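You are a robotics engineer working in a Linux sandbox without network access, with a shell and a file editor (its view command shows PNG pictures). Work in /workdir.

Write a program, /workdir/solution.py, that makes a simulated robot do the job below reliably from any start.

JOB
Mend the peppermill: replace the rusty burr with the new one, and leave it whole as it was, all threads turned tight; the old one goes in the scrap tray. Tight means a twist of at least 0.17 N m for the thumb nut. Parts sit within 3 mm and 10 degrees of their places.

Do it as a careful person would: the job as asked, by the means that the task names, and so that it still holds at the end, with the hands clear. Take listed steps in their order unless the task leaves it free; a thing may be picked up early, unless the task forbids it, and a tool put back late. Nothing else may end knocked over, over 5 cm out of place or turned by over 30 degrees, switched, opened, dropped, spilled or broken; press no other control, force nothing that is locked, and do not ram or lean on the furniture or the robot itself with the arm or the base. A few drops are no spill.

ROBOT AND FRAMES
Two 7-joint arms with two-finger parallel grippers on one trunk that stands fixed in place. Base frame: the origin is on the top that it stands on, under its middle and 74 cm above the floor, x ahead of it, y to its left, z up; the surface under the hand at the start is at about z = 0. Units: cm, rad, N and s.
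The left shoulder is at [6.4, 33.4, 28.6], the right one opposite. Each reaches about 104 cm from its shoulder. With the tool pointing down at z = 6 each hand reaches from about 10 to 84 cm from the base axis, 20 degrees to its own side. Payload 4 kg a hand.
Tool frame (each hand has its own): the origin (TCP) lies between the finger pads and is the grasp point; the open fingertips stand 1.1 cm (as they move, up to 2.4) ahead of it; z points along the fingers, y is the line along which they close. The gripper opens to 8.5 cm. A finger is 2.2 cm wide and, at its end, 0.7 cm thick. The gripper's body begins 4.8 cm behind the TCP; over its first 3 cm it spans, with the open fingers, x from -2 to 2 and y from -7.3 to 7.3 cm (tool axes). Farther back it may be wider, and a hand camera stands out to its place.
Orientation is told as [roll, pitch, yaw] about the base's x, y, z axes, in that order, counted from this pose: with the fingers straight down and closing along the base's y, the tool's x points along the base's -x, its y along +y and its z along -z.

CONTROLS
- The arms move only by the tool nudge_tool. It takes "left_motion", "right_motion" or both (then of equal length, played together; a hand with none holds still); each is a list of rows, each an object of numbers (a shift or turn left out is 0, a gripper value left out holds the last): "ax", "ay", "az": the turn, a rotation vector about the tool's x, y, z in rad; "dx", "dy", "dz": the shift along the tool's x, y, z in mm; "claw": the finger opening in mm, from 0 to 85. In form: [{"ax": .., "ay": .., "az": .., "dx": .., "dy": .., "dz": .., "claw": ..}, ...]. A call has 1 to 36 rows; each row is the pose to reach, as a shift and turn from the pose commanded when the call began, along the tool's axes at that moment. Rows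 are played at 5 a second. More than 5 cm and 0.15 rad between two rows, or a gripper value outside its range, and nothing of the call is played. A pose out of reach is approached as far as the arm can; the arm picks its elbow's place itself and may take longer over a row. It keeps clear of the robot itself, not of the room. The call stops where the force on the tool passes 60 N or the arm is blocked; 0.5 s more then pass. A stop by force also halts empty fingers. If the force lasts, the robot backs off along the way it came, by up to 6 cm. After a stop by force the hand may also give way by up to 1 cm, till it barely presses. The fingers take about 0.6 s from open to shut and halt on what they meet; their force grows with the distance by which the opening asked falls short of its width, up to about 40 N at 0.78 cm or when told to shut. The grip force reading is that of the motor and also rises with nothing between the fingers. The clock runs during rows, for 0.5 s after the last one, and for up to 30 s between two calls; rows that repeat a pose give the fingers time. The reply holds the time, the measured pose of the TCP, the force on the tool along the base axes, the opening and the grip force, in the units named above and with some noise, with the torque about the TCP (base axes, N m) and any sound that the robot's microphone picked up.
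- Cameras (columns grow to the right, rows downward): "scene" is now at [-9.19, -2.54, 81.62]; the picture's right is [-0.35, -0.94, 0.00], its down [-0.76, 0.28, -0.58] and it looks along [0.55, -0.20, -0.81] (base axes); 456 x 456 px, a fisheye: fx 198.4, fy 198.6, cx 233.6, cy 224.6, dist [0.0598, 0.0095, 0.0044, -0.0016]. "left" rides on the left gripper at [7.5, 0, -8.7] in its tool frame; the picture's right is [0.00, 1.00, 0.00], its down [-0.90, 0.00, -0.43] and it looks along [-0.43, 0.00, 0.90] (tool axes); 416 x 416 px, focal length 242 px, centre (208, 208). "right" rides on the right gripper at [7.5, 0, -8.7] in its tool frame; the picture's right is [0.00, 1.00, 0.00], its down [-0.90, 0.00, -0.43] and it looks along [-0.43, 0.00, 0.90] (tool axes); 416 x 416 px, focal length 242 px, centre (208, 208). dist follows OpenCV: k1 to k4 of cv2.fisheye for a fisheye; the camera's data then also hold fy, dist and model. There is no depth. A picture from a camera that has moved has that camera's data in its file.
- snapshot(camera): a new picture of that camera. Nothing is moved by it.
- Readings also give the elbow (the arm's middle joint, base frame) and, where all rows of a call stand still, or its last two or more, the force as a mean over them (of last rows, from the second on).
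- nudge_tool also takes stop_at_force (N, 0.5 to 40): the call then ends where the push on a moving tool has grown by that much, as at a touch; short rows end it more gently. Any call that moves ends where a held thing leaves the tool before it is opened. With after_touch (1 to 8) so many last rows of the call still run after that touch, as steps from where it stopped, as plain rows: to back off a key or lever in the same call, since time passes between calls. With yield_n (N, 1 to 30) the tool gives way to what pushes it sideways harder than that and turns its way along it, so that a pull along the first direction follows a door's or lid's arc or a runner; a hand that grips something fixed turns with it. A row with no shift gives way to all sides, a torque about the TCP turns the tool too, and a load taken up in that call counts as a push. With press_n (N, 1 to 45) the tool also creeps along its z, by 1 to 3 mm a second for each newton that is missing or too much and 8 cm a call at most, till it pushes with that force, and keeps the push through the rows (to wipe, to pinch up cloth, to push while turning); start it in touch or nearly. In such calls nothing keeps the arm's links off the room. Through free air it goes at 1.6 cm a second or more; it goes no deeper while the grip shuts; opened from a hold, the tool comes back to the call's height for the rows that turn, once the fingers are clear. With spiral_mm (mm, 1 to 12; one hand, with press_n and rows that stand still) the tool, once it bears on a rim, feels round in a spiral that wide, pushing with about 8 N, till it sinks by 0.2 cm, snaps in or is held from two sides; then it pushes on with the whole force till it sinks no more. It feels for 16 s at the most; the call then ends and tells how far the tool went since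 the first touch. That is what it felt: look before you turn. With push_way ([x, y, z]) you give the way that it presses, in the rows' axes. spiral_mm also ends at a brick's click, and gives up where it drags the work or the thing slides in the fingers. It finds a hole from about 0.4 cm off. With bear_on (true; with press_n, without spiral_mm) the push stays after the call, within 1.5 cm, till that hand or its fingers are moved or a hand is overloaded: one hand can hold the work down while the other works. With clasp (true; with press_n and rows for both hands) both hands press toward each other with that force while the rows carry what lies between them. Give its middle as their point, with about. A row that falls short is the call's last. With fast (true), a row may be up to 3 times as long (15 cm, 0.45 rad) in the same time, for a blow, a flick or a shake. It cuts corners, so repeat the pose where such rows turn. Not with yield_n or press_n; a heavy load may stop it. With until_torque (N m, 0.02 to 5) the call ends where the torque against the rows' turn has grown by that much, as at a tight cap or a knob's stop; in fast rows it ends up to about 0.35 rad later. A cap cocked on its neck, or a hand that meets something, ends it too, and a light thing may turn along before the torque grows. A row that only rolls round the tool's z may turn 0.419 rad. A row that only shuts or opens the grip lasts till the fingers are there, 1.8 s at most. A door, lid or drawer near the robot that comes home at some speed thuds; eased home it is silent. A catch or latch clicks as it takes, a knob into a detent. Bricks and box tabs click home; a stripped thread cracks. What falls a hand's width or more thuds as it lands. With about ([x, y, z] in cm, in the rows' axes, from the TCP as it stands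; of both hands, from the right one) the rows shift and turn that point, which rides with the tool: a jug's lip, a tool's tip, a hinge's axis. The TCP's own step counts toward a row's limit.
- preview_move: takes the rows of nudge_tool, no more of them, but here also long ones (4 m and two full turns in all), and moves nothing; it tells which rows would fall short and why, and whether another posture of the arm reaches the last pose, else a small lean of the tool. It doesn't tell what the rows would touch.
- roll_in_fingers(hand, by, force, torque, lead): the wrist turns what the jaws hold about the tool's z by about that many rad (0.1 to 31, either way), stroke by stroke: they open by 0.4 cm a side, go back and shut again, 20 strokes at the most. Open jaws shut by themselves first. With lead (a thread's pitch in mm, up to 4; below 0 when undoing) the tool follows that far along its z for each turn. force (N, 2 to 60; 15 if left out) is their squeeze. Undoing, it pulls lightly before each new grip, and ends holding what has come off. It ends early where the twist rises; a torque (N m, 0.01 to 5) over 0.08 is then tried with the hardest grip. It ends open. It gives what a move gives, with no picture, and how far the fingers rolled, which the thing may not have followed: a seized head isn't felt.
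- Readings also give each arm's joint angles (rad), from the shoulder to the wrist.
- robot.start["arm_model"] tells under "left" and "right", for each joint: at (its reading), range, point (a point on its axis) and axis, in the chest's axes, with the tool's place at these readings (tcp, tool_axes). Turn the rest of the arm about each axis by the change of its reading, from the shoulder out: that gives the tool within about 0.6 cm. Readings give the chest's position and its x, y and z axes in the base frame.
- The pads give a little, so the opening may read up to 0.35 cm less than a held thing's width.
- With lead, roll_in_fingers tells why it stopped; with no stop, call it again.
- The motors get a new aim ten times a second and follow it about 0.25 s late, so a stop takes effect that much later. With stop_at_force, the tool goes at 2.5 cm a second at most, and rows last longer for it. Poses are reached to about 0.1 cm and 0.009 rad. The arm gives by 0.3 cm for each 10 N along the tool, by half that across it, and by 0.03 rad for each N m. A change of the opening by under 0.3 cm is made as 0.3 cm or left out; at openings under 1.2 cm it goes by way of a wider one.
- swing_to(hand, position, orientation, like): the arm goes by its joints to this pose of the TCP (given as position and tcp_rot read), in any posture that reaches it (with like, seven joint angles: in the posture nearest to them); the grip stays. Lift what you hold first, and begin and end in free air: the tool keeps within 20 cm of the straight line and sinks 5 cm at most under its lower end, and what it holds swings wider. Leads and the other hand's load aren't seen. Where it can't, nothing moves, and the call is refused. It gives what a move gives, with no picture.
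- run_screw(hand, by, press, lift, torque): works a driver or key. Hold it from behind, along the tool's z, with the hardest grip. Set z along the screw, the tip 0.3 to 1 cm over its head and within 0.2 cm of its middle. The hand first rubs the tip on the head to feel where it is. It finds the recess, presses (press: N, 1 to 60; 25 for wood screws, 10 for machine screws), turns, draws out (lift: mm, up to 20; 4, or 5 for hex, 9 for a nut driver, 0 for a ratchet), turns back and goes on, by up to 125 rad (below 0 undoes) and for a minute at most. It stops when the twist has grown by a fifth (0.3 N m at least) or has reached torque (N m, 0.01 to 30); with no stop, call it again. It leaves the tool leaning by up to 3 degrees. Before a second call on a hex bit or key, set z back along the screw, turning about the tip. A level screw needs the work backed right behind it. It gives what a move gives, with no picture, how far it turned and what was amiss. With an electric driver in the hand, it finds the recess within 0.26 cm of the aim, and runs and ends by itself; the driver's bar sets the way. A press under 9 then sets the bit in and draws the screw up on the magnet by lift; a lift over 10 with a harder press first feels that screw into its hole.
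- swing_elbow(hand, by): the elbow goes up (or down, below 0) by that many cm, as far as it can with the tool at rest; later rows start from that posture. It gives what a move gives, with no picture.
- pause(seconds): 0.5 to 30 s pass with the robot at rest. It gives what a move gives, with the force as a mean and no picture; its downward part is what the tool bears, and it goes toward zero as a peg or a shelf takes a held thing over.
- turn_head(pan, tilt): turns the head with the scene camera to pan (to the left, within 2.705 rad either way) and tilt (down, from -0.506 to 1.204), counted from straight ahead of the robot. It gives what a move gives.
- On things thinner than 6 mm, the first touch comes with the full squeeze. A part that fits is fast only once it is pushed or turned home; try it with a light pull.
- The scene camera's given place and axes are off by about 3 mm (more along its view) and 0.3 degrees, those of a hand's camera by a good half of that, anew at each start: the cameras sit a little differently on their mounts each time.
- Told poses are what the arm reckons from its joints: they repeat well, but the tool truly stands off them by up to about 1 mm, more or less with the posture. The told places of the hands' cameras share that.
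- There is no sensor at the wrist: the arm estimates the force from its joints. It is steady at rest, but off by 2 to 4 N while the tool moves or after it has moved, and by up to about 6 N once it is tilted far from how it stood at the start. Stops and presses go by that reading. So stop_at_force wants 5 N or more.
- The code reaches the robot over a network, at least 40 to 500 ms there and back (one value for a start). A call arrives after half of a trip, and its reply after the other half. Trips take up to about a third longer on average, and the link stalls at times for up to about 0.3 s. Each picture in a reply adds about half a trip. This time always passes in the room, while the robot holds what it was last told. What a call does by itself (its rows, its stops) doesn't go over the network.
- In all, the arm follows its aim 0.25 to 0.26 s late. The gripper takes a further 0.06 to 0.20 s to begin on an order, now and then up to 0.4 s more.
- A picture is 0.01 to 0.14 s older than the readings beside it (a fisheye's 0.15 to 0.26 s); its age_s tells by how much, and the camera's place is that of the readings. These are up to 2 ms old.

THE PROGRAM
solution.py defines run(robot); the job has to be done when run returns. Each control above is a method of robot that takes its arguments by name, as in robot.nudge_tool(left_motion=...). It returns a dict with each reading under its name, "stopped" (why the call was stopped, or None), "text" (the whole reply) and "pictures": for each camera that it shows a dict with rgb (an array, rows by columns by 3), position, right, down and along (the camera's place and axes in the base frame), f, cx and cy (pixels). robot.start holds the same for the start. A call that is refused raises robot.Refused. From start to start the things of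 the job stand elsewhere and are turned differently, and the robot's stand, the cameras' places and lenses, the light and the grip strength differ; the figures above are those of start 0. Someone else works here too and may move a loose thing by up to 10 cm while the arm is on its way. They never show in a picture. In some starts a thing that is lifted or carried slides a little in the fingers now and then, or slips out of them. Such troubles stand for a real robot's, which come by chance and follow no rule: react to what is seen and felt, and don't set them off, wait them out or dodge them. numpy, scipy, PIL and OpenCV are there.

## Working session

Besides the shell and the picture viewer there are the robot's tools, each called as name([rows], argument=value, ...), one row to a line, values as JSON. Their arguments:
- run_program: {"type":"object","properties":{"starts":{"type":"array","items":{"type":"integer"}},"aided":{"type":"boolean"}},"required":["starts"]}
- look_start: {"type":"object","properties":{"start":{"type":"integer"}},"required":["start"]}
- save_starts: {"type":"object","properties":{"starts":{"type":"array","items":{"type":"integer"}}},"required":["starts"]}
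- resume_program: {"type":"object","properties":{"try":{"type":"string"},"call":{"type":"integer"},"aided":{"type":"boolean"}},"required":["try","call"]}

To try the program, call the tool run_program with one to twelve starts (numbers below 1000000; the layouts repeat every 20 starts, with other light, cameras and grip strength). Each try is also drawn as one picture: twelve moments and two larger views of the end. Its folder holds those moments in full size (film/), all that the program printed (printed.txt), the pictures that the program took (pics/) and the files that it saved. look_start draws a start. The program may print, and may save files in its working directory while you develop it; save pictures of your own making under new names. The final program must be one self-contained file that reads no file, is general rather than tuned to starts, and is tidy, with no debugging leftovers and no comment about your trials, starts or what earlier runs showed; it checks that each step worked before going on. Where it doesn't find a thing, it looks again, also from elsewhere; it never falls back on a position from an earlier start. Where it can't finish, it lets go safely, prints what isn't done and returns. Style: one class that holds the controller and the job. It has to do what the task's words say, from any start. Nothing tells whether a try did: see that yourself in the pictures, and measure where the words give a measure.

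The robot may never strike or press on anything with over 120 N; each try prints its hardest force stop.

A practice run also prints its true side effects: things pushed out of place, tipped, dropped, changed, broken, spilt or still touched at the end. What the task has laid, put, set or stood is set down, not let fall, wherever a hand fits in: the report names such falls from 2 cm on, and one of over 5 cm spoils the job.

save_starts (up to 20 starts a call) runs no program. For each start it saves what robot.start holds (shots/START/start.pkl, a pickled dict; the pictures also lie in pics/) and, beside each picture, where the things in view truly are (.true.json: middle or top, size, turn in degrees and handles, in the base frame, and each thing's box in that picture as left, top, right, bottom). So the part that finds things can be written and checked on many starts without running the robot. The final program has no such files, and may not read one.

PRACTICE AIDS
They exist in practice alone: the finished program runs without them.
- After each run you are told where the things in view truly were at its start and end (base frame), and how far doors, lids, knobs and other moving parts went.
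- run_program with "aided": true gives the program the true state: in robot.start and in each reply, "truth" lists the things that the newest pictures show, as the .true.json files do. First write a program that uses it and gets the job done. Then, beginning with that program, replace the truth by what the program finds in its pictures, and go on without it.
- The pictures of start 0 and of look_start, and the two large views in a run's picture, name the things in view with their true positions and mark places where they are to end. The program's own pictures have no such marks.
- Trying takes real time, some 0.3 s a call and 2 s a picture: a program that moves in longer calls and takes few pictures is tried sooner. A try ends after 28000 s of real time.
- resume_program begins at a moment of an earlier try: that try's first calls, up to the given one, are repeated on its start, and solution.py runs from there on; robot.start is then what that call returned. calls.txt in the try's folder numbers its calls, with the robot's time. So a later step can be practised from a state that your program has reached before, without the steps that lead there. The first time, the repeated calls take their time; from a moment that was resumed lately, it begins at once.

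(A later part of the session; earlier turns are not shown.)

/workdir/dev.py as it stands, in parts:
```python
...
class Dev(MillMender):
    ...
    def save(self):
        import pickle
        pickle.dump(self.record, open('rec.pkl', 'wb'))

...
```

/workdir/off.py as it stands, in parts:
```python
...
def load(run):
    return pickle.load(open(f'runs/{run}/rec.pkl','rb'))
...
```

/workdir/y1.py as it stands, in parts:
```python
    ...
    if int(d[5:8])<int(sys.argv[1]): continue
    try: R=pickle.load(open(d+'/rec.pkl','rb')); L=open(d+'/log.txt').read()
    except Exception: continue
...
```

run_program(starts=[3001,3010,3011,3012,3014,3015,3016,3019,3003,3000,3008,3018])

```text
start 3001: the program ran to its end; ended at 585 s after 321 calls; force stops 0; side effects: none; picture: runs/055_start3001/film.png
truly, at the start (base frame, cm): new burr middle [45.1, 45.1, 1.4], turned -71.0 degrees; mill barrel middle [55.0, 36.0, 12.0], turned 180.0 degrees; domed cover middle [55.0, 36.0, 16.9], turned 180.0 degrees; mill crank middle [51.3, 36.0, 20.4], turned 180.0 degrees; thumb nut middle [55.0, 36.0, 20.8], turned -180.0 degrees; mill scrap top [32.2, 34.6, 0.4], turned -34.0 degrees; leaflet middle [29.0, 10.9, 13.3], turned 0.0 degrees; white pizza box right lid wing middle [44.2, -10.4, 0.2], turned to 0.0 degrees (shut 90.0, open 0.0); meat pide middle [19.5, -7.5, 2.1], turned 2.0 degrees
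truly, at the end (base frame, cm): mill barrel middle [55.1, 36.0, 12.0], turned -180.0 degrees; domed cover middle [55.0, 36.0, 16.9], turned 180.0 degrees; mill crank middle [51.4, 36.1, 20.3], turned 178.0 degrees; thumb nut middle [55.1, 36.0, 20.8], turned -148.0 degrees; rusty burr middle [32.0, 34.5, 1.8], turned -180.0 degrees; mill scrap top [32.2, 34.6, 0.4], turned -34.0 degrees; scrap tray middle [32.2, 34.6, 1.1], turned -34.0 degrees
truly, parts that move: white pizza box right lid wing turns from 90 (shut) to 0 (open) degrees: 0 at the start, 0 to 0 on the way, 0 at the end; white pizza box lid turns from 90 (shut) to 0 (open) degrees: 0 at the start, 0 to 0 on the way, 0 at the end; white pizza box lid flap turns from 90 (shut) to 0 (open) degrees: 0 at the start, 0 to 0 on the way, 0 at the end; white pizza box right back ear turns from 90 (shut) to 0 (open) degrees: 0 at the start, 0 to 0 on the way, 0 at the end; white pizza box back wall turns from 90 (shut) to 0 (open) degrees: -0 at the start, -0 to -0 on the way, -0 at the end; white pizza box left lid wing turns from 90 (shut) to 0 (open) degrees: 0 at the start, 0 to 0 on the way, 0 at the end; white pizza box left back ear turns from 90 (shut) to 0 (open) degrees: 0 at the start, 0 to 0 on the way, 0 at the end; white pizza box left side turns from 90 (shut) to 0 (open) degrees: 0 at the start, 0 to 0 on the way, 0 at the end
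The mill has its new burr and is tight again; the rusty burr is in the scrap tray.

start 3010: the program ran to its end; ended at 701 s after 315 calls; force stops 0; side effects: none; picture: runs/055_start3010/film.png
truly, at the start (base frame, cm): new burr middle [33.9, 32.2, 1.4], turned 92.0 degrees; mill barrel middle [55.0, 36.0, 12.0], turned 180.0 degrees; domed cover middle [55.0, 36.0, 16.9], turned 180.0 degrees; mill crank middle [51.3, 36.0, 20.4], turned 180.0 degrees; thumb nut middle [55.0, 36.0, 20.8], turned -180.0 degrees; mill scrap top [36.0, 42.9, 0.4], turned -111.0 degrees; leaflet middle [29.0, 10.9, 13.3], turned 0.0 degrees; white pizza box right lid wing middle [44.2, -10.4, 0.2], turned to 0.0 degrees (shut 90.0, open 0.0); meat pide middle [19.5, -7.5, 2.1], turned 2.0 degrees; white pizza box right back ear middle [56.1, -9.5, 0.2], turned to 0.0 degrees (shut 90.0, open 0.0); spinach pide middle [19.5, -15.0, 2.1], turned -2.0 degrees; white pizza box lid flap middle [33.4, -21.0, 0.2], turned to 0.0 degrees (shut 90.0, open 0.0); white pizza box lid middle [44.5, -21.0, 0.2], turned to 0.0 degrees (shut 90.0, open 0.0); baking board middle [19.5, -15.0, 0.6], turned 0.0 degrees; scrap tray middle [36.0, 42.9, 1.1], turned -111.0 degrees; cheese pide middle [19.5, -22.5, 2.1], turned 3.0 degrees
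truly, at the end (base frame, cm): mill barrel middle [55.1, 36.0, 12.0], turned 178.0 degrees; domed cover middle [55.1, 36.1, 16.9], turned 180.0 degrees; mill crank middle [51.4, 36.0, 20.3], turned 179.0 degrees; thumb nut middle [55.1, 36.0, 20.8], turned 143.0 degrees; rusty burr middle [35.6, 42.8, 1.8], turned 158.0 degrees; mill scrap top [36.0, 42.9, 0.4], turned -111.0 degrees; scrap tray middle [36.0, 42.9, 1.1], turned -111.0 degrees
truly, parts that move: white pizza box right lid wing turns from 90 (shut) to 0 (open) degrees: 0 at the start, 0 to 0 on the way, 0 at the end; white pizza box right back ear turns from 90 (shut) to 0 (open) degrees: 0 at the start, 0 to 0 on the way, 0 at the end; white pizza box lid flap turns from 90 (shut) to 0 (open) degrees: 0 at the start, 0 to 0 on the way, 0 at the end; white pizza box lid turns from 90 (shut) to 0 (open) degrees: 0 at the start, 0 to 0 on the way, 0 at the end; white pizza box back wall turns from 90 (shut) to 0 (open) degrees: -0 at the start, -0 to -0 on the way, -0 at the end; white pizza box left lid wing turns from 90 (shut) to 0 (open) degrees: 0 at the start, 0 to 0 on the way, 0 at the end; white pizza box left back ear turns from 90 (shut) to 0 (open) degrees: 0 at the start, 0 to 0 on the way, 0 at the end; white pizza box left side turns from 90 (shut) to 0 (open) degrees: 0 at the start, 0 to 0 on the way, 0 at the end
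The mill has its new burr and is tight again; the rusty burr is in the scrap tray.

start 3011: the program ran to its end; ended at 581 s after 316 calls; force stops 0; side effects: none; picture: runs/055_start3011/film.png
truly, at the start (base frame, cm): new burr middle [44.9, 38.6, 1.4], turned -56.0 degrees; mill barrel middle [55.0, 36.0, 12.0], turned 180.0 degrees; domed cover middle [55.0, 36.0, 16.9], turned 180.0 degrees; mill crank middle [51.3, 36.0, 20.4], turned 180.0 degrees; thumb nut middle [55.0, 36.0, 20.8], turned -180.0 degrees; mill scrap top [27.8, 43.9, 0.4], turned 147.0 degrees; leaflet middle [29.0, 10.9, 13.3], turned 0.0 degrees; white pizza box right lid wing middle [44.2, -10.4, 0.2], turned to 0.0 degrees (shut 90.0, open 0.0); meat pide middle [19.5, -7.5, 2.1], turned 2.0 degrees; scrap tray middle [27.8, 43.9, 1.1], turned 147.0 degrees; white pizza box right back ear middle [56.1, -9.5, 0.2], turned to 0.0 degrees (shut 90.0, open 0.0); spinach pide middle [19.5, -15.0, 2.1], turned -2.0 degrees
truly, at the end (base frame, cm): mill barrel middle [55.1, 36.0, 12.0], turned 179.0 degrees; domed cover middle [55.1, 35.9, 16.9], turned -180.0 degrees; mill crank middle [51.4, 36.0, 20.3], turned 179.0 degrees; thumb nut middle [55.1, 36.0, 20.8], turned -128.0 degrees; rusty burr middle [27.7, 44.1, 1.8], turned 113.0 degrees; mill scrap top [27.8, 43.9, 0.4], turned 147.0 degrees; scrap tray middle [27.8, 43.9, 1.1], turned 147.0 degrees
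truly, parts that move: white pizza box right lid wing turns from 90 (shut) to 0 (open) degrees: 0 at the start, 0 to 0 on the way, 0 at the end; white pizza box right back ear turns from 90 (shut) to 0 (open) degrees: 0 at the start, 0 to 0 on the way, 0 at the end; white pizza box lid turns from 90 (shut) to 0 (open) degrees: 0 at the start, 0 to 0 on the way, 0 at the end; white pizza box lid flap turns from 90 (shut) to 0 (open) degrees: 0 at the start, 0 to 0 on the way, 0 at the end; white pizza box back wall turns from 90 (shut) to 0 (open) degrees: -0 at the start, -0 to -0 on the way, -0 at the end; white pizza box left lid wing turns from 90 (shut) to 0 (open) degrees: 0 at the start, 0 to 0 on the way, 0 at the end; white pizza box left back ear turns from 90 (shut) to 0 (open) degrees: 0 at the start, 0 to 0 on the way, 0 at the end; white pizza box left side turns from 90 (shut) to 0 (open) degrees: 0 at the start, 0 to 0 on the way, 0 at the end
The mill has its new burr and is tight again; the rusty burr is in the scrap tray.

start 3012: the program ran to its end; ended at 648 s after 350 calls; force stops 0; side effects: none; picture: runs/055_start3012/film.png
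truly, at the start (base frame, cm): new burr middle [37.9, 39.7, 1.4], turned 50.0 degrees; mill barrel middle [55.0, 36.0, 12.0], turned -180.0 degrees; domed cover middle [55.0, 36.0, 16.9], turned -180.0 degrees; mill crank middle [51.3, 36.0, 20.4], turned -180.0 degrees; thumb nut middle [55.0, 36.0, 20.8], turned -180.0 degrees; mill scrap top [34.5, 30.2, 0.4], turned 174.0 degrees; leaflet middle [29.0, 10.9, 13.3], turned 0.0 degrees
truly, at the end (base frame, cm): mill barrel middle [55.0, 36.0, 12.0], turned 180.0 degrees; domed cover middle [55.0, 36.0, 16.9], turned 173.0 degrees; mill crank middle [51.3, 36.0, 20.3], turned 179.0 degrees; thumb nut middle [55.0, 36.0, 20.8], turned -150.0 degrees; rusty burr middle [34.2, 30.0, 1.8], turned -90.0 degrees; mill scrap top [34.5, 30.1, 0.4], turned 174.0 degrees; scrap tray middle [34.5, 30.1, 1.1], turned 174.0 degrees
truly, parts that move: white pizza box right lid wing turns from 90 (shut) to 0 (open) degrees: 0 at the start, 0 to 0 on the way, 0 at the end; white pizza box lid turns from 90 (shut) to 0 (open) degrees: 0 at the start, 0 to 0 on the way, 0 at the end; white pizza box right back ear turns from 90 (shut) to 0 (open) degrees: 0 at the start, 0 to 0 on the way, 0 at the end; white pizza box lid flap turns from 90 (shut) to 0 (open) degrees: 0 at the start, 0 to 0 on the way, 0 at the end; white pizza box back wall turns from 90 (shut) to 0 (open) degrees: -0 at the start, -0 to -0 on the way, -0 at the end; white pizza box left lid wing turns from 90 (shut) to 0 (open) degrees: 0 at the start, 0 to 0 on the way, 0 at the end; white pizza box left back ear turns from 90 (shut) to 0 (open) degrees: 0 at the start, 0 to 0 on the way, 0 at the end; white pizza box left side turns from 90 (shut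) to 0 (open) degrees: 0 at the start, 0 to 0 on the way, 0 at the end
The mill has its new burr and is tight again; the rusty burr is in the scrap tray.

start 3014: the program ran to its end; ended at 566 s after 317 calls; force stops 0; side effects: none; picture: runs/055_start3014/film.png
truly, at the start (base frame, cm): new burr middle [43.6, 47.1, 1.4], turned 11.0 degrees; mill barrel middle [55.0, 36.0, 12.0], turned 180.0 degrees; domed cover middle [55.0, 36.0, 16.9], turned 180.0 degrees; mill crank middle [51.3, 36.0, 20.4], turned 180.0 degrees; mill scrap top [35.1, 35.6, 0.4], turned 143.0 degrees; leaflet middle [29.0, 10.9, 13.3], turned 0.0 degrees; white pizza box right lid wing middle [44.2, -10.4, 0.2], turned to 0.0 degrees (shut 90.0, open 0.0); white pizza box right back ear middle [56.1, -9.5, 0.2], turned to 0.0 degrees (shut 90.0, open 0.0); scrap tray middle [35.1, 35.6, 1.1], turned 143.0 degrees; pepper mill base middle [55.0, 36.0, 10.3], turned 180.0 degrees
truly, at the end (base frame, cm): mill barrel middle [55.2, 36.0, 12.0], turned 180.0 degrees; domed cover middle [55.1, 36.0, 16.9], turned -179.0 degrees; mill crank middle [51.4, 36.1, 20.3], turned 179.0 degrees; thumb nut middle [55.1, 36.0, 20.8], turned -148.0 degrees; rusty burr middle [35.0, 35.5, 1.8], turned -157.0 degrees; mill scrap top [35.1, 35.6, 0.4], turned 143.0 degrees; scrap tray middle [35.1, 35.6, 1.1], turned 143.0 degrees
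truly, parts that move: white pizza box right lid wing turns from 90 (shut) to 0 (open) degrees: 0 at the start, 0 to 0 on the way, 0 at the end; white pizza box right back ear turns from 90 (shut) to 0 (open) degrees: 0 at the start, 0 to 0 on the way, 0 at the end; white pizza box lid turns from 90 (shut) to 0 (open) degrees: 0 at the start, 0 to 0 on the way, 0 at the end; white pizza box back wall turns from 90 (shut) to 0 (open) degrees: -0 at the start, -0 to -0 on the way, -0 at the end; white pizza box lid flap turns from 90 (shut) to 0 (open) degrees: 0 at the start, 0 to 0 on the way, 0 at the end; white pizza box left lid wing turns from 90 (shut) to 0 (open) degrees: 0 at the start, 0 to 0 on the way, 0 at the end; white pizza box right side turns from 90 (shut) to 0 (open) degrees: 0 at the start, 0 to 0 on the way, 0 at the end; white pizza box left back ear turns from 90 (shut) to 0 (open) degrees: 0 at the start, 0 to 0 on the way, 0 at the end
The mill has its new burr and is tight again; the rusty burr is in the scrap tray.

start 3015: the program ran to its end; ended at 642 s after 351 calls; force stops 0; side effects: none; picture: runs/055_start3015/film.png
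truly, at the start (base frame, cm): new burr middle [42.3, 48.8, 1.4], turned 146.0 degrees; mill barrel middle [55.0, 36.0, 12.0], turned 180.0 degrees; domed cover middle [55.0, 36.0, 16.9], turned 180.0 degrees; mill crank middle [51.3, 36.0, 20.4], turned 180.0 degrees; mill scrap top [23.8, 40.4, 0.4], turned 107.0 degrees; leaflet middle [29.0, 10.9, 13.3], turned 0.0 degrees; white pizza box right lid wing middle [44.2, -10.4, 0.2], turned to 0.0 degrees (shut 90.0, open 0.0); meat pide middle [19.5, -7.5, 2.1], turned 2.0 degrees; scrap tray middle [23.8, 40.4, 1.1], turned 107.0 degrees; white pizza box right back ear middle [56.1, -9.5, 0.2], turned to 0.0 degrees (shut 90.0, open 0.0); spinach pide middle [19.5, -15.0, 2.1], turned -2.0 degrees; white pizza box lid flap middle [33.4, -21.0, 0.2], turned to 0.0 degrees (shut 90.0, open 0.0); white pizza box lid middle [44.5, -21.0, 0.2], turned to 0.0 degrees (shut 90.0, open 0.0); baking board middle [19.5, -15.0, 0.6], turned 0.0 degrees; pepper mill base middle [55.0, 36.0, 10.3], turned 180.0 degrees; cheese pide middle [19.5, -22.5, 2.1], turned 3.0 degrees
truly, at the end (base frame, cm): mill barrel middle [55.0, 36.1, 12.0], turned 179.0 degrees; domed cover middle [55.1, 36.0, 16.9], turned 180.0 degrees; mill crank middle [51.3, 36.1, 20.3], turned 178.0 degrees; thumb nut middle [55.0, 36.0, 20.8], turned -106.0 degrees; rusty burr middle [23.7, 40.3, 1.8], turned 113.0 degrees; mill scrap top [23.8, 40.4, 0.4], turned 107.0 degrees; scrap tray middle [23.8, 40.4, 1.1], turned 107.0 degrees
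truly, parts that move: white pizza box right lid wing turns from 90 (shut) to 0 (open) degrees: 0 at the start, 0 to 0 on the way, 0 at the end; white pizza box right back ear turns from 90 (shut) to 0 (open) degrees: 0 at the start, 0 to 0 on the way, 0 at the end; white pizza box lid flap turns from 90 (shut) to 0 (open) degrees: 0 at the start, 0 to 0 on the way, 0 at the end; white pizza box lid turns from 90 (shut) to 0 (open) degrees: 0 at the start, 0 to 0 on the way, 0 at the end; white pizza box back wall turns from 90 (shut) to 0 (open) degrees: -0 at the start, -0 to -0 on the way, -0 at the end; white pizza box left lid wing turns from 90 (shut) to 0 (open) degrees: 0 at the start, 0 to 0 on the way, 0 at the end; white pizza box left back ear turns from 90 (shut) to 0 (open) degrees: 0 at the start, 0 to 0 on the way, 0 at the end; white pizza box left side turns from 90 (shut) to 0 (open) degrees: 0 at the start, 0 to 0 on the way, 0 at the end
The mill has its new burr and is tight again; the rusty burr is in the scrap tray.

start 3016: the program ran to its end; ended at 636 s after 320 calls; force stops 0; side effects: none; picture: runs/055_start3016/film.png
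truly, at the start (base frame, cm): new burr middle [59.6, -16.3, 1.4], turned -178.0 degrees; mill barrel middle [50.0, -21.0, 12.0], turned 0.0 degrees; domed cover middle [50.0, -21.0, 16.9], turned 0.0 degrees; mill crank middle [53.7, -21.0, 20.4], turned 0.0 degrees; thumb nut middle [50.0, -21.0, 20.8], turned 0.0 degrees; mill scrap top [73.6, -19.3, 0.4], turned -8.0 degrees; leaflet middle [29.7, 4.6, 13.3], turned -12.0 degrees
truly, at the end (base frame, cm): mill barrel middle [50.1, -20.9, 12.0], turned 0.0 degrees; domed cover middle [50.0, -21.0, 16.9], turned 1.0 degrees; mill crank middle [53.7, -21.0, 20.3], turned -1.0 degrees; thumb nut middle [50.0, -21.0, 20.8], turned 33.0 degrees; rusty burr middle [74.0, -19.3, 1.8], turned -51.0 degrees; mill scrap top [73.7, -19.3, 0.4], turned -8.0 degrees; white pizza box left front ear middle [24.6, 47.6, 0.2], turned to -0.0 degrees (shut 90.0, open 0.0); white pizza box left side middle [36.8, 47.6, 0.2], turned to 0.0 degrees (shut 90.0, open 0.0); white pizza box front wall middle [24.8, 36.0, 0.2], turned to -0.0 degrees (shut 90.0, open 0.0); white pizza box middle [36.8, 36.0, 0.2], turned -90.0 degrees; white pizza box wall top middle [22.0, 36.0, 0.2], turned to -0.0 degrees (shut 90.0, open 0.0); white pizza box inner wall middle [19.3, 36.0, 0.2], turned to 0.0 degrees (shut 90.0, open 0.0); white pizza box left back ear middle [48.9, 47.5, 0.2], turned to 0.0 degrees (shut 90.0, open 0.0)
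truly, parts that move: white pizza box right back ear turns from 90 (shut) to 0 (open) degrees: 0 at the start, 0 to 0 on the way, 0 at the end; white pizza box right side turns from 90 (shut) to 0 (open) degrees: 0 at the start, 0 to 0 on the way, 0 at the end; white pizza box right lid wing turns from 90 (shut) to 0 (open) degrees: 0 at the start, 0 to 0 on the way, 0 at the end; white pizza box back wall turns from 90 (shut) to 0 (open) degrees: -0 at the start, -0 to -0 on the way, -0 at the end; white pizza box lid turns from 90 (shut) to 0 (open) degrees: 0 at the start, 0 to 0 on the way, 0 at the end; white pizza box left back ear turns from 90 (shut) to 0 (open) degrees: 0 at the start, 0 to 0 on the way, 0 at the end; white pizza box left lid wing turns from 90 (shut) to 0 (open) degrees: 0 at the start, 0 to 0 on the way, 0 at the end; white pizza box right front ear turns from 90 (shut) to 0 (open) degrees: -0 at the start, -0 to -0 on the way, -0 at the end
The mill has its new burr and is tight again; the rusty burr is in the scrap tray.

start 3019: the program ran to its end; ended at 778 s after 406 calls; force stops 0; side effects: none; picture: runs/055_start3019/film.png
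truly, at the start (base frame, cm): new burr middle [71.8, -34.9, 1.4], turned -27.0 degrees; mill barrel middle [55.0, -16.0, 12.0], turned 0.0 degrees; domed cover middle [55.0, -16.0, 16.9], turned 0.0 degrees; mill crank middle [58.7, -16.0, 20.4], turned 0.0 degrees; thumb nut middle [55.0, -16.0, 20.8], turned 0.0 degrees; mill scrap top [74.1, -22.7, 0.4], turned -84.0 degrees; leaflet middle [32.8, 6.9, 13.3], turned -2.0 degrees; pepper mill base middle [55.0, -16.0, 10.3], turned 0.0 degrees
truly, at the end (base frame, cm): mill barrel middle [55.0, -16.1, 12.0], turned -4.0 degrees; domed cover middle [55.0, -16.0, 16.9], turned 0.0 degrees; mill crank middle [58.7, -16.1, 20.3], turned -1.0 degrees; mill scrap top [74.1, -22.8, 0.4], turned -84.0 degrees; white pizza box left front ear middle [29.6, 52.5, 0.2], turned to -0.0 degrees (shut 90.0, open 0.0); white pizza box front wall middle [29.8, 41.0, 0.2], turned to -0.0 degrees (shut 90.0, open 0.0); white pizza box wall top middle [27.0, 41.0, 0.2], turned to -0.0 degrees (shut 90.0, open 0.0); white pizza box inner wall middle [24.3, 41.0, 0.2], turned to 0.0 degrees (shut 90.0, open 0.0); white pizza box left side middle [41.8, 52.6, 0.2], turned to 0.0 degrees (shut 90.0, open 0.0); white pizza box middle [41.8, 41.0, 0.2], turned -90.0 degrees; white pizza box right front ear middle [29.6, 29.4, 0.2], turned to -0.0 degrees (shut 90.0, open 0.0)
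truly, parts that move: white pizza box right back ear turns from 90 (shut) to 0 (open) degrees: 0 at the start, 0 to 0 on the way, 0 at the end; white pizza box right side turns from 90 (shut) to 0 (open) degrees: 0 at the start, 0 to 0 on the way, 0 at the end; white pizza box right front ear turns from 90 (shut) to 0 (open) degrees: -0 at the start, -0 to -0 on the way, -0 at the end; white pizza box right lid wing turns from 90 (shut) to 0 (open) degrees: 0 at the start, 0 to 0 on the way, 0 at the end; white pizza box back wall turns from 90 (shut) to 0 (open) degrees: -0 at the start, -0 to -0 on the way, -0 at the end; white pizza box lid turns from 90 (shut) to 0 (open) degrees: 0 at the start, 0 to 0 on the way, 0 at the end; white pizza box left back ear turns from 90 (shut) to 0 (open) degrees: 0 at the start, 0 to 0 on the way, 0 at the end; white pizza box front wall turns from 90 (shut) to 0 (open) degrees: -0 at the start, -0 to -0 on the way, -0 at the end
The mill has its new burr and is tight again; the rusty burr is in the scrap tray.

start 3003: the program ran to its end; ended at 446 s after 247 calls; force stops 0; side effects: none; picture: runs/055_start3003/film.png
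truly, at the start (base frame, cm): new burr middle [23.4, 41.1, 1.4], turned -25.0 degrees; mill barrel middle [55.0, 36.0, 12.0], turned 180.0 degrees; domed cover middle [55.0, 36.0, 16.9], turned 180.0 degrees; mill crank middle [51.3, 36.0, 20.4], turned 180.0 degrees; thumb nut middle [55.0, 36.0, 20.8], turned -180.0 degrees; mill scrap top [37.0, 35.8, 0.4], turned -58.0 degrees; leaflet middle [29.0, 10.9, 13.3], turned 0.0 degrees; scrap tray middle [37.0, 35.8, 1.1], turned -58.0 degrees; pepper mill base middle [55.0, 36.0, 10.3], turned 180.0 degrees
truly, at the end (base frame, cm): mill barrel middle [55.0, 36.1, 12.0], turned -178.0 degrees; domed cover middle [78.0, 33.5, 1.5], turned 158.0 degrees; mill crank middle [41.1, 48.0, 1.9], turned 180.0 degrees; rusty burr middle [37.0, 35.7, 1.8], turned 158.0 degrees; mill scrap top [37.0, 35.8, 0.4], turned -58.0 degrees; scrap tray middle [37.0, 35.8, 1.1], turned -58.0 degrees
truly, parts that move: white pizza box right lid wing turns from 90 (shut) to 0 (open) degrees: 0 at the start, 0 to 0 on the way, 0 at the end; white pizza box lid turns from 90 (shut) to 0 (open) degrees: 0 at the start, 0 to 0 on the way, 0 at the end; white pizza box lid flap turns from 90 (shut) to 0 (open) degrees: 0 at the start, 0 to 0 on the way, 0 at the end; white pizza box right back ear turns from 90 (shut) to 0 (open) degrees: 0 at the start, 0 to 0 on the way, 0 at the end; white pizza box back wall turns from 90 (shut) to 0 (open) degrees: -0 at the start, -0 to -0 on the way, -0 at the end; white pizza box left lid wing turns from 90 (shut) to 0 (open) degrees: 0 at the start, 0 to 0 on the way, 0 at the end; white pizza box left back ear turns from 90 (shut) to 0 (open) degrees: 0 at the start, 0 to 0 on the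 way, 0 at the end; white pizza box left side turns from 90 (shut) to 0 (open) degrees: 0 at the start, 0 to 0 on the way, 0 at the end
Stopped: neither hand finds a way to move the cover.
Not done: cover to the mill, crank to the mill, nut to the mill

start 3000: the program ran to its end; ended at 930 s after 566 calls; force stops 0; side effects: none; picture: runs/055_start3000/film.png
truly, at the start (base frame, cm): new burr middle [63.1, -22.2, 1.4], turned 57.0 degrees; mill barrel middle [50.0, -21.0, 12.0], turned 0.0 degrees; domed cover middle [50.0, -21.0, 16.9], turned 0.0 degrees; mill crank middle [53.7, -21.0, 20.4], turned 0.0 degrees; thumb nut middle [50.0, -21.0, 20.8], turned 0.0 degrees; mill scrap top [82.2, -15.2, 0.4], turned 19.0 degrees; leaflet middle [30.4, 6.5, 13.3], turned -8.0 degrees; pepper mill base middle [50.0, -21.0, 10.3], turned 0.0 degrees
truly, at the end (base frame, cm): mill barrel middle [49.5, -20.9, 12.0], turned 3.0 degrees; domed cover middle [49.4, -20.9, 16.9], turned -1.0 degrees; mill crank middle [53.1, -21.0, 20.3], turned 0.0 degrees; mill scrap top [82.3, -15.2, 0.4], turned 19.0 degrees; white pizza box left front ear middle [24.6, 47.5, 0.2], turned to -0.0 degrees (shut 90.0, open 0.0); white pizza box left side middle [36.8, 47.6, 0.2], turned to 0.0 degrees (shut 90.0, open 0.0); white pizza box front wall middle [24.8, 36.0, 0.2], turned to -0.0 degrees (shut 90.0, open 0.0); white pizza box middle [36.8, 36.0, 0.2], turned -90.0 degrees; white pizza box wall top middle [22.0, 36.0, 0.2], turned to -0.0 degrees (shut 90.0, open 0.0); white pizza box inner wall middle [19.3, 36.0, 0.2], turned to 0.0 degrees (shut 90.0, open 0.0); white pizza box left back ear middle [48.9, 47.5, 0.2], turned to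 0.0 degrees (shut 90.0, open 0.0)
truly, parts that move: white pizza box right back ear turns from 90 (shut) to 0 (open) degrees: 0 at the start, 0 to 0 on the way, 0 at the end; white pizza box right side turns from 90 (shut) to 0 (open) degrees: 0 at the start, 0 to 0 on the way, 0 at the end; white pizza box right lid wing turns from 90 (shut) to 0 (open) degrees: 0 at the start, 0 to 0 on the way, 0 at the end; white pizza box back wall turns from 90 (shut) to 0 (open) degrees: -0 at the start, -0 to -0 on the way, -0 at the end; white pizza box right front ear turns from 90 (shut) to 0 (open) degrees: -0 at the start, -0 to -0 on the way, -0 at the end; white pizza box lid turns from 90 (shut) to 0 (open) degrees: 0 at the start, 0 to 0 on the way, 0 at the end; white pizza box left back ear turns from 90 (shut) to 0 (open) degrees: 0 at the start, 0 to 0 on the way, 0 at the end; white pizza box left lid wing turns from 90 (shut) to 0 (open) degrees: 0 at the start, 0 to 0 on the way, 0 at the end
The mill has its new burr and is tight again; the rusty burr is in the scrap tray.

start 3008: the program ran to its end; ended at 778 s after 428 calls; force stops 0; side effects: none; picture: runs/055_start3008/film.png
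truly, at the start (base frame, cm): new burr middle [71.0, -25.4, 1.4], turned -71.0 degrees; mill barrel middle [55.0, -16.0, 12.0], turned 0.0 degrees; domed cover middle [55.0, -16.0, 16.9], turned 0.0 degrees; mill crank middle [58.7, -16.0, 20.4], turned 0.0 degrees; thumb nut middle [55.0, -16.0, 20.8], turned 0.0 degrees; mill scrap top [85.5, -20.6, 0.4], turned 35.0 degrees; leaflet middle [35.4, 10.4, 13.3], turned -1.0 degrees; pepper mill base middle [55.0, -16.0, 10.3], turned 0.0 degrees; white pizza box right side middle [41.8, 29.4, 0.2], turned to 0.0 degrees (shut 90.0, open 0.0); white pizza box right back ear middle [53.9, 29.4, 0.2], turned to 0.0 degrees (shut 90.0, open 0.0)
truly, at the end (base frame, cm): mill barrel middle [55.1, -16.1, 12.0], turned 0.0 degrees; domed cover middle [55.0, -16.1, 16.9], turned 0.0 degrees; mill crank middle [58.7, -16.1, 20.3], turned -2.0 degrees; white pizza box left front ear middle [29.6, 52.5, 0.2], turned to -0.0 degrees (shut 90.0, open 0.0); white pizza box front wall middle [29.8, 41.0, 0.2], turned to -0.0 degrees (shut 90.0, open 0.0); white pizza box wall top middle [27.0, 41.0, 0.2], turned to -0.0 degrees (shut 90.0, open 0.0); white pizza box inner wall middle [24.3, 41.0, 0.2], turned to 0.0 degrees (shut 90.0, open 0.0); white pizza box left side middle [41.8, 52.6, 0.2], turned to 0.0 degrees (shut 90.0, open 0.0); white pizza box middle [41.8, 41.0, 0.2], turned -90.0 degrees; white pizza box right front ear middle [29.6, 29.4, 0.2], turned to -0.0 degrees (shut 90.0, open 0.0)
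truly, parts that move: white pizza box right side turns from 90 (shut) to 0 (open) degrees: 0 at the start, 0 to 0 on the way, 0 at the end; white pizza box right back ear turns from 90 (shut) to 0 (open) degrees: 0 at the start, 0 to 0 on the way, 0 at the end; white pizza box right front ear turns from 90 (shut) to 0 (open) degrees: -0 at the start, -0 to -0 on the way, -0 at the end; white pizza box right lid wing turns from 90 (shut) to 0 (open) degrees: 0 at the start, 0 to 0 on the way, 0 at the end; white pizza box back wall turns from 90 (shut) to 0 (open) degrees: -0 at the start, -0 to -0 on the way, -0 at the end; white pizza box lid turns from 90 (shut) to 0 (open) degrees: 0 at the start, 0 to 0 on the way, 0 at the end; white pizza box left back ear turns from 90 (shut) to 0 (open) degrees: 0 at the start, 0 to 0 on the way, 0 at the end; white pizza box front wall turns from 90 (shut) to 0 (open) degrees: -0 at the start, -0 to -0 on the way, -0 at the end
The mill has its new burr and is tight again; the rusty burr is in the scrap tray.

start 3018: the program ran to its end; ended at 643 s after 372 calls; force stops 0; side effects: none; picture: runs/055_start3018/film.png
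truly, at the start (base frame, cm): new burr middle [2.5, -21.7, 1.4], turned -130.0 degrees; mill barrel middle [14.0, 5.0, 12.0], turned -90.0 degrees; domed cover middle [14.0, 5.0, 16.9], turned -90.0 degrees; mill crank middle [14.0, 1.3, 20.4], turned -90.0 degrees; thumb nut middle [14.0, 5.0, 20.8], turned -90.0 degrees; mill scrap top [19.8, -9.6, 0.4], turned -50.0 degrees; leaflet middle [39.1, -21.0, 13.3], turned 90.0 degrees; leaflet middle [37.2, 25.5, 13.3], turned -74.0 degrees; scrap tray middle [19.8, -9.6, 1.1], turned -50.0 degrees
truly, at the end (base frame, cm): mill barrel middle [14.0, 5.0, 12.0], turned -90.0 degrees; domed cover middle [14.1, 5.0, 16.9], turned -90.0 degrees; mill crank middle [14.0, 1.3, 20.3], turned -91.0 degrees; thumb nut middle [14.0, 5.0, 20.8], turned -99.0 degrees; rusty burr middle [20.6, -9.3, 1.8], turned 180.0 degrees; mill scrap top [19.8, -9.6, 0.4], turned -50.0 degrees; leaflet middle [37.2, 25.5, 13.3], turned -74.0 degrees; leaflet middle [39.1, -21.0, 13.3], turned 90.0 degrees
truly, parts that move: white pizza box right side turns from 90 (shut) to 0 (open) degrees: 0 at the start, 0 to 0 on the way, 0 at the end; white pizza box right front ear turns from 90 (shut) to 0 (open) degrees: -0 at the start, -0 to -0 on the way, -0 at the end; white pizza box right back ear turns from 90 (shut) to 0 (open) degrees: 0 at the start, 0 to 0 on the way, 0 at the end; white pizza box front wall turns from 90 (shut) to 0 (open) degrees: -0 at the start, -0 to -0 on the way, -0 at the end; white pizza box wall top turns from 90 (shut) to 0 (open) degrees: -0 at the start, -0 to -0 on the way, -0 at the end; white pizza box inner wall turns from 90 (shut) to 0 (open) degrees: 0 at the start, 0 to 0 on the way, 0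 at the end; white pizza box right lid wing turns from 90 (shut) to 0 (open) degrees: 0 at the start, 0 to 0 on the way, 0 at the end
The mill has its new burr and is tight again; the rusty burr is in the scrap tray.
```

```bash
cd /workdir; cat > mont.py <<'E'
import glob, sys, os, json
from PIL import Image, ImageDraw
d='runs/'+sys.argv[1]; a,b=int(sys.argv[2]),int(sys.argv[3]); W=int(sys.argv[4]) if len(sys.argv)>4 else 300; C=int(sys.argv[5]) if len(sys.argv)>5 else 5
ps=[p for p in sorted(glob.glob(d+'/pics/*.png')) if a<=int(os.path.basename(p)[:3])<=b and 'scene' not in p]
M=Image.new('RGB',(W*C,W*((len(ps)+C-1)//C)),'white')
for i,p in enumerate(ps):
    im=Image.open(p).convert('RGB').resize((W,W),Image.LANCZOS)
    j=json.load(open(p[:-4]+'.json'))
    ImageDraw.Draw(im).text((4,4),f'{os.path.basename(p)[:-4]} {[round(x) for x in j["position"]]}',fill='cyan')
    M.paste(im,(i%C*W,i//C*W))
M.save('m.png'); print(len(ps))
E
ls runs/055_start3003/pics/*.png | xargs -n1 basename | tr '\n' ' '; tail -32 runs/055_start3003/calls.txt | tr '\n' ';'; python3 mont.py 055_start3003 215 400
```

```text
000_left.png 000_right.png 000_scene.png 004_left.png 008_left.png 012_right.png 016_right.png 023_left.png 026_left.png 030_left.png 033_left.png 040_left.png 100_left.png 105_left.png 112_left.png 117_left.png 122_left.png 127_left.png 134_left.png 139_left.png 144_left.png 150_left.png 157_left.png 161_left.png 165_left.png 171_left.png 177_left.png 182_left.png 188_left.png 194_left.png 200_left.png 204_left.png 211_left.png 216_left.png 223_left.png 228_left.png 232_left.png 238_left.png 247_left.png 252_left.png 263_left.png 266_left.png 269_left.png 272_left.png 275_left.png 279_left.png 216 395.8 s nudge_tool;217 398.2 s nudge_tool;218 398.3 s snapshot;219 400.5 s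 nudge_tool;220 402.9 s nudge_tool;221 404.4 s nudge_tool;222 405.9 s nudge_tool;223 407.1 s nudge_tool;224 408.5 s nudge_tool;225 410.2 s pause;226 410.4 s preview_move;227 413.7 s nudge_tool;228 413.9 s snapshot;229 414.2 s preview_move;230 417.5 s nudge_tool;231 417.8 s snapshot;232 418.3 s preview_move;233 421.4 s nudge_tool;234 421.6 s snapshot;235 421.9 s preview_move;236 425.2 s nudge_tool;237 425.4 s snapshot;238 425.7 s preview_move;239 429.0 s nudge_tool;240 429.3 s snapshot;241 429.6 s preview_move;242 433.1 s nudge_tool;243 433.2 s snapshot;244 439.2 s nudge_tool;245 439.4 s preview_move;246 442.5 s nudge_tool;247 445.5 s nudge_tool;13
```

View /workdir/m.png

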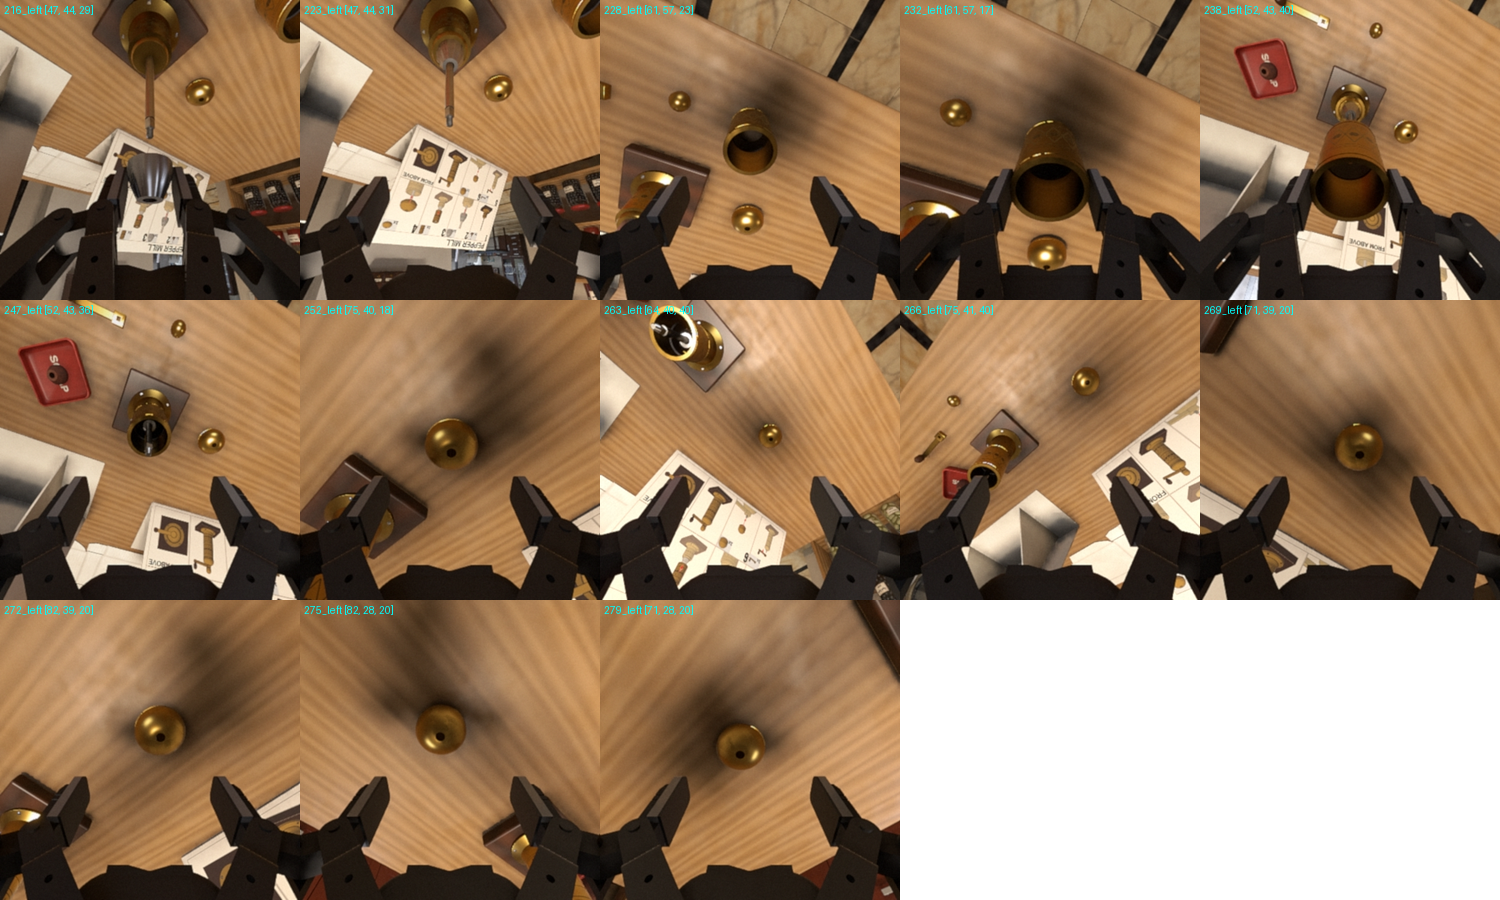

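```bash
cd /workdir && for s in 3000 3008 3019 3012 3015 3010 3018 3016; do echo "$s: pauses at $(grep pause runs/055_start$s/calls.txt | awk '{print $1"("$2")"}' | tr '\n' ' ')"; done; ls runs/055_start3000/pics/*.png | xargs -n1 basename | sed 's/_right.png//' | tr '\n' ' '; python3 mont.py 055_start3000 200 520 200 8
```

```text
3000: pauses at 83(203.8) 344(505.2) 379(554.2) 
3008: pauses at 250(404.5) 304(511.4) 
3019: pauses at 275(489.5) 
3012: pauses at 222(383.0) 
3015: pauses at 266(434.6) 
3010: pauses at 
3018: pauses at 
3016: pauses at 
000_left.png 000 000_scene.png 004 008 012_left.png 016_left.png 022 026 030 033 038 097 104 109 112 116 122 128 131 220 223 228 231 234 239 242 274 277 280 283 286 290 311 315 318 321 324 327 333 337 343 349 354 358 364 370 375 380 386 390 394 400 406 410 416 424 428 434 441 447 452 458 464 473 479 483 490 496 501 505 512 520 524 528 533 540 545 549 554 612 613 53
```

View /workdir/m.png

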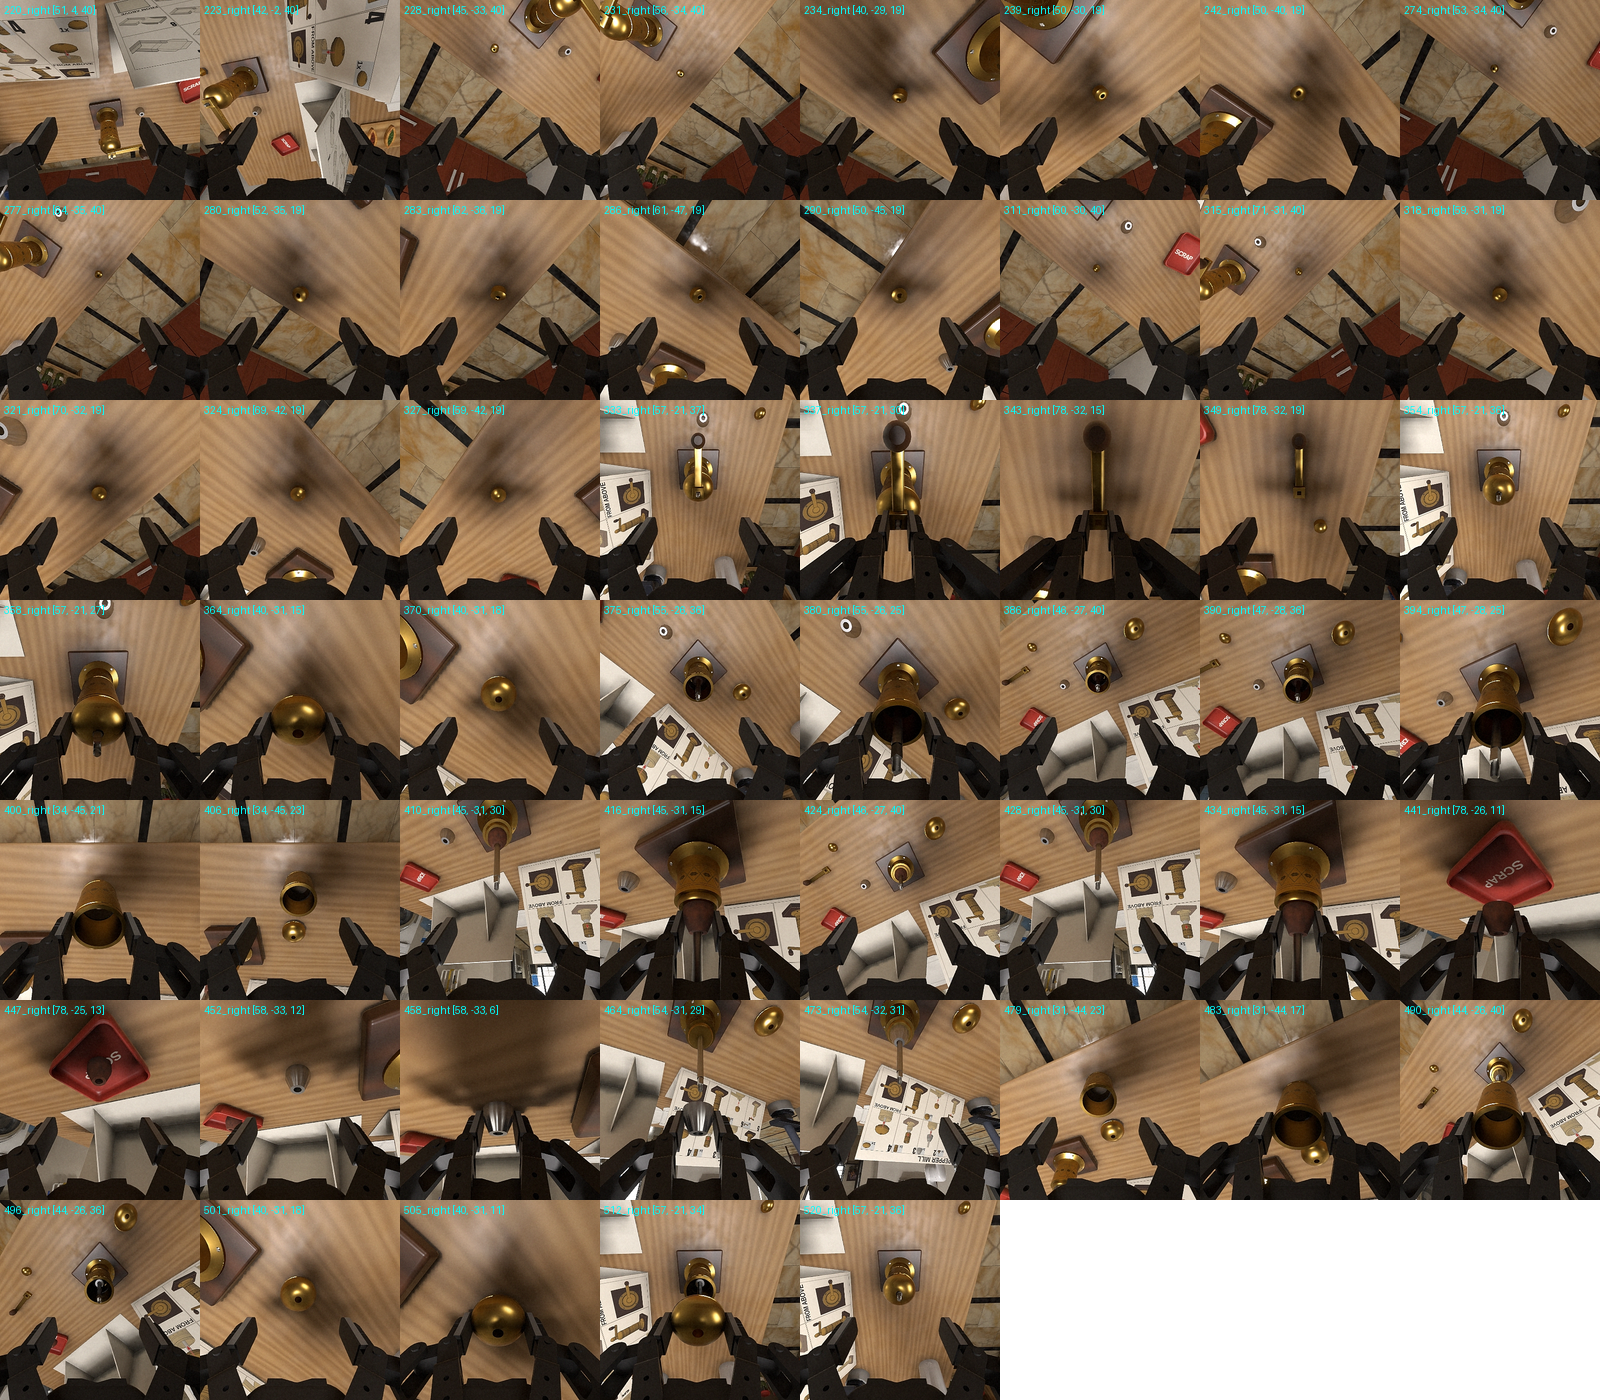

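```bash
cd /workdir && grep -H "SPOT .* False" runs/0[2-4]*/log.txt | sed -e 's/  */ /g' -e 's/runs\///' -e 's/\/log.txt//' | grep -v "mill \[" | cut -c1-150 | head -50; ls runs/*/rec.pkl | wc -l; ls runs | grep '^04[01]'
```

```text
027_start300: 317.6 SPOT barrel False [ 49.59 -39.62 0. 0.4 ] err [-1.71 -5.42 0. -0. ] tilt 0 | mill 
027_start304: 176.3 SPOT crank False [ 64.1 -15.58 -0.03 -0.79] err [ 0.13 -0.01 -0.03 0. ] tilt 0 | mill 
027_start304: 409.9 SPOT crank False [ 63.91 -15.64 0. 5.48] err [-0.06 -0.08 0. -1.16] tilt 0 | mill 
027_start304: 488.1 SPOT crank False [ 63.9 -15.66 0. 5.48] err [-0.07 -0.09 0. -0.83] tilt 0 | mill 
027_start304: 565.5 SPOT crank False [ 63.93 -15.63 0. 5.48] err [-0.04 -0.06 0. -0.95] tilt 0 | mill 
027_start309: 259.7 SPOT new burr False [22.83 42.42 0. 3.14] err [ 0.53 -0.28 0. -0. ] tilt 0 | mill 
027_start309: 271.8 SPOT new burr False [22.59 42.78 0. 3.14] err [ 0.29 0.08 0. -0. ] tilt 0 | mill 
027_start309: 283.9 SPOT new burr False [22.59 42.83 0. 3.14] err [ 0.29 0.13 0. -0. ] tilt 0 | mill 
027_start309: 296.1 SPOT new burr False [22.57 42.82 0. 3.14] err [ 0.27 0.12 0. -0. ] tilt 0 | mill 
027_start309: 308.3 SPOT new burr False [22.6 42.82 0. 3.14] err [ 0.3 0.12 0. -0. ] tilt 0 | mill 
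027_start309: 320.6 SPOT new burr False [22.58 42.82 0. 3.14] err [ 0.28 0.12 0. -0. ] tilt 0 | mill 
027_start309: 332.9 SPOT new burr False [22.57 42.8 0. 3.14] err [ 0.27 0.1 0. -0. ] tilt 0 | mill 
027_start309: 345.2 SPOT new burr False [22.58 42.82 0. 3.14] err [ 0.28 0.12 0. -0. ] tilt 0 | mill 
028_start417: 289.7 SPOT new burr False [ 2.75 10.36 0. 4.71] err [-2.65 -4.54 0. -0. ] tilt 0 | mill 
038_start413: 847.9 SPOT new burr False [36.96 45.64 0. 4.59] err [ 0.06 0.74 1.2 -0. ] tilt 112 | mill 
041_start504: 344.1 SPOT new burr False [ 58.39 -32.29 0. 0. ] err [-6.31 0.01 0. 0. ] tilt 0 | mill 
041_start514: 387.1 SPOT barrel False [67.59 49.14 0. 3.53] err [ 7.69 -4.46 0. 0. ] tilt 0 | mill 
90
040_start1000
040_start1005
040_start1007
040_start1008
041_start504
041_start506
041_start509
041_start511
041_start512
041_start513
041_start514
041_start516
```

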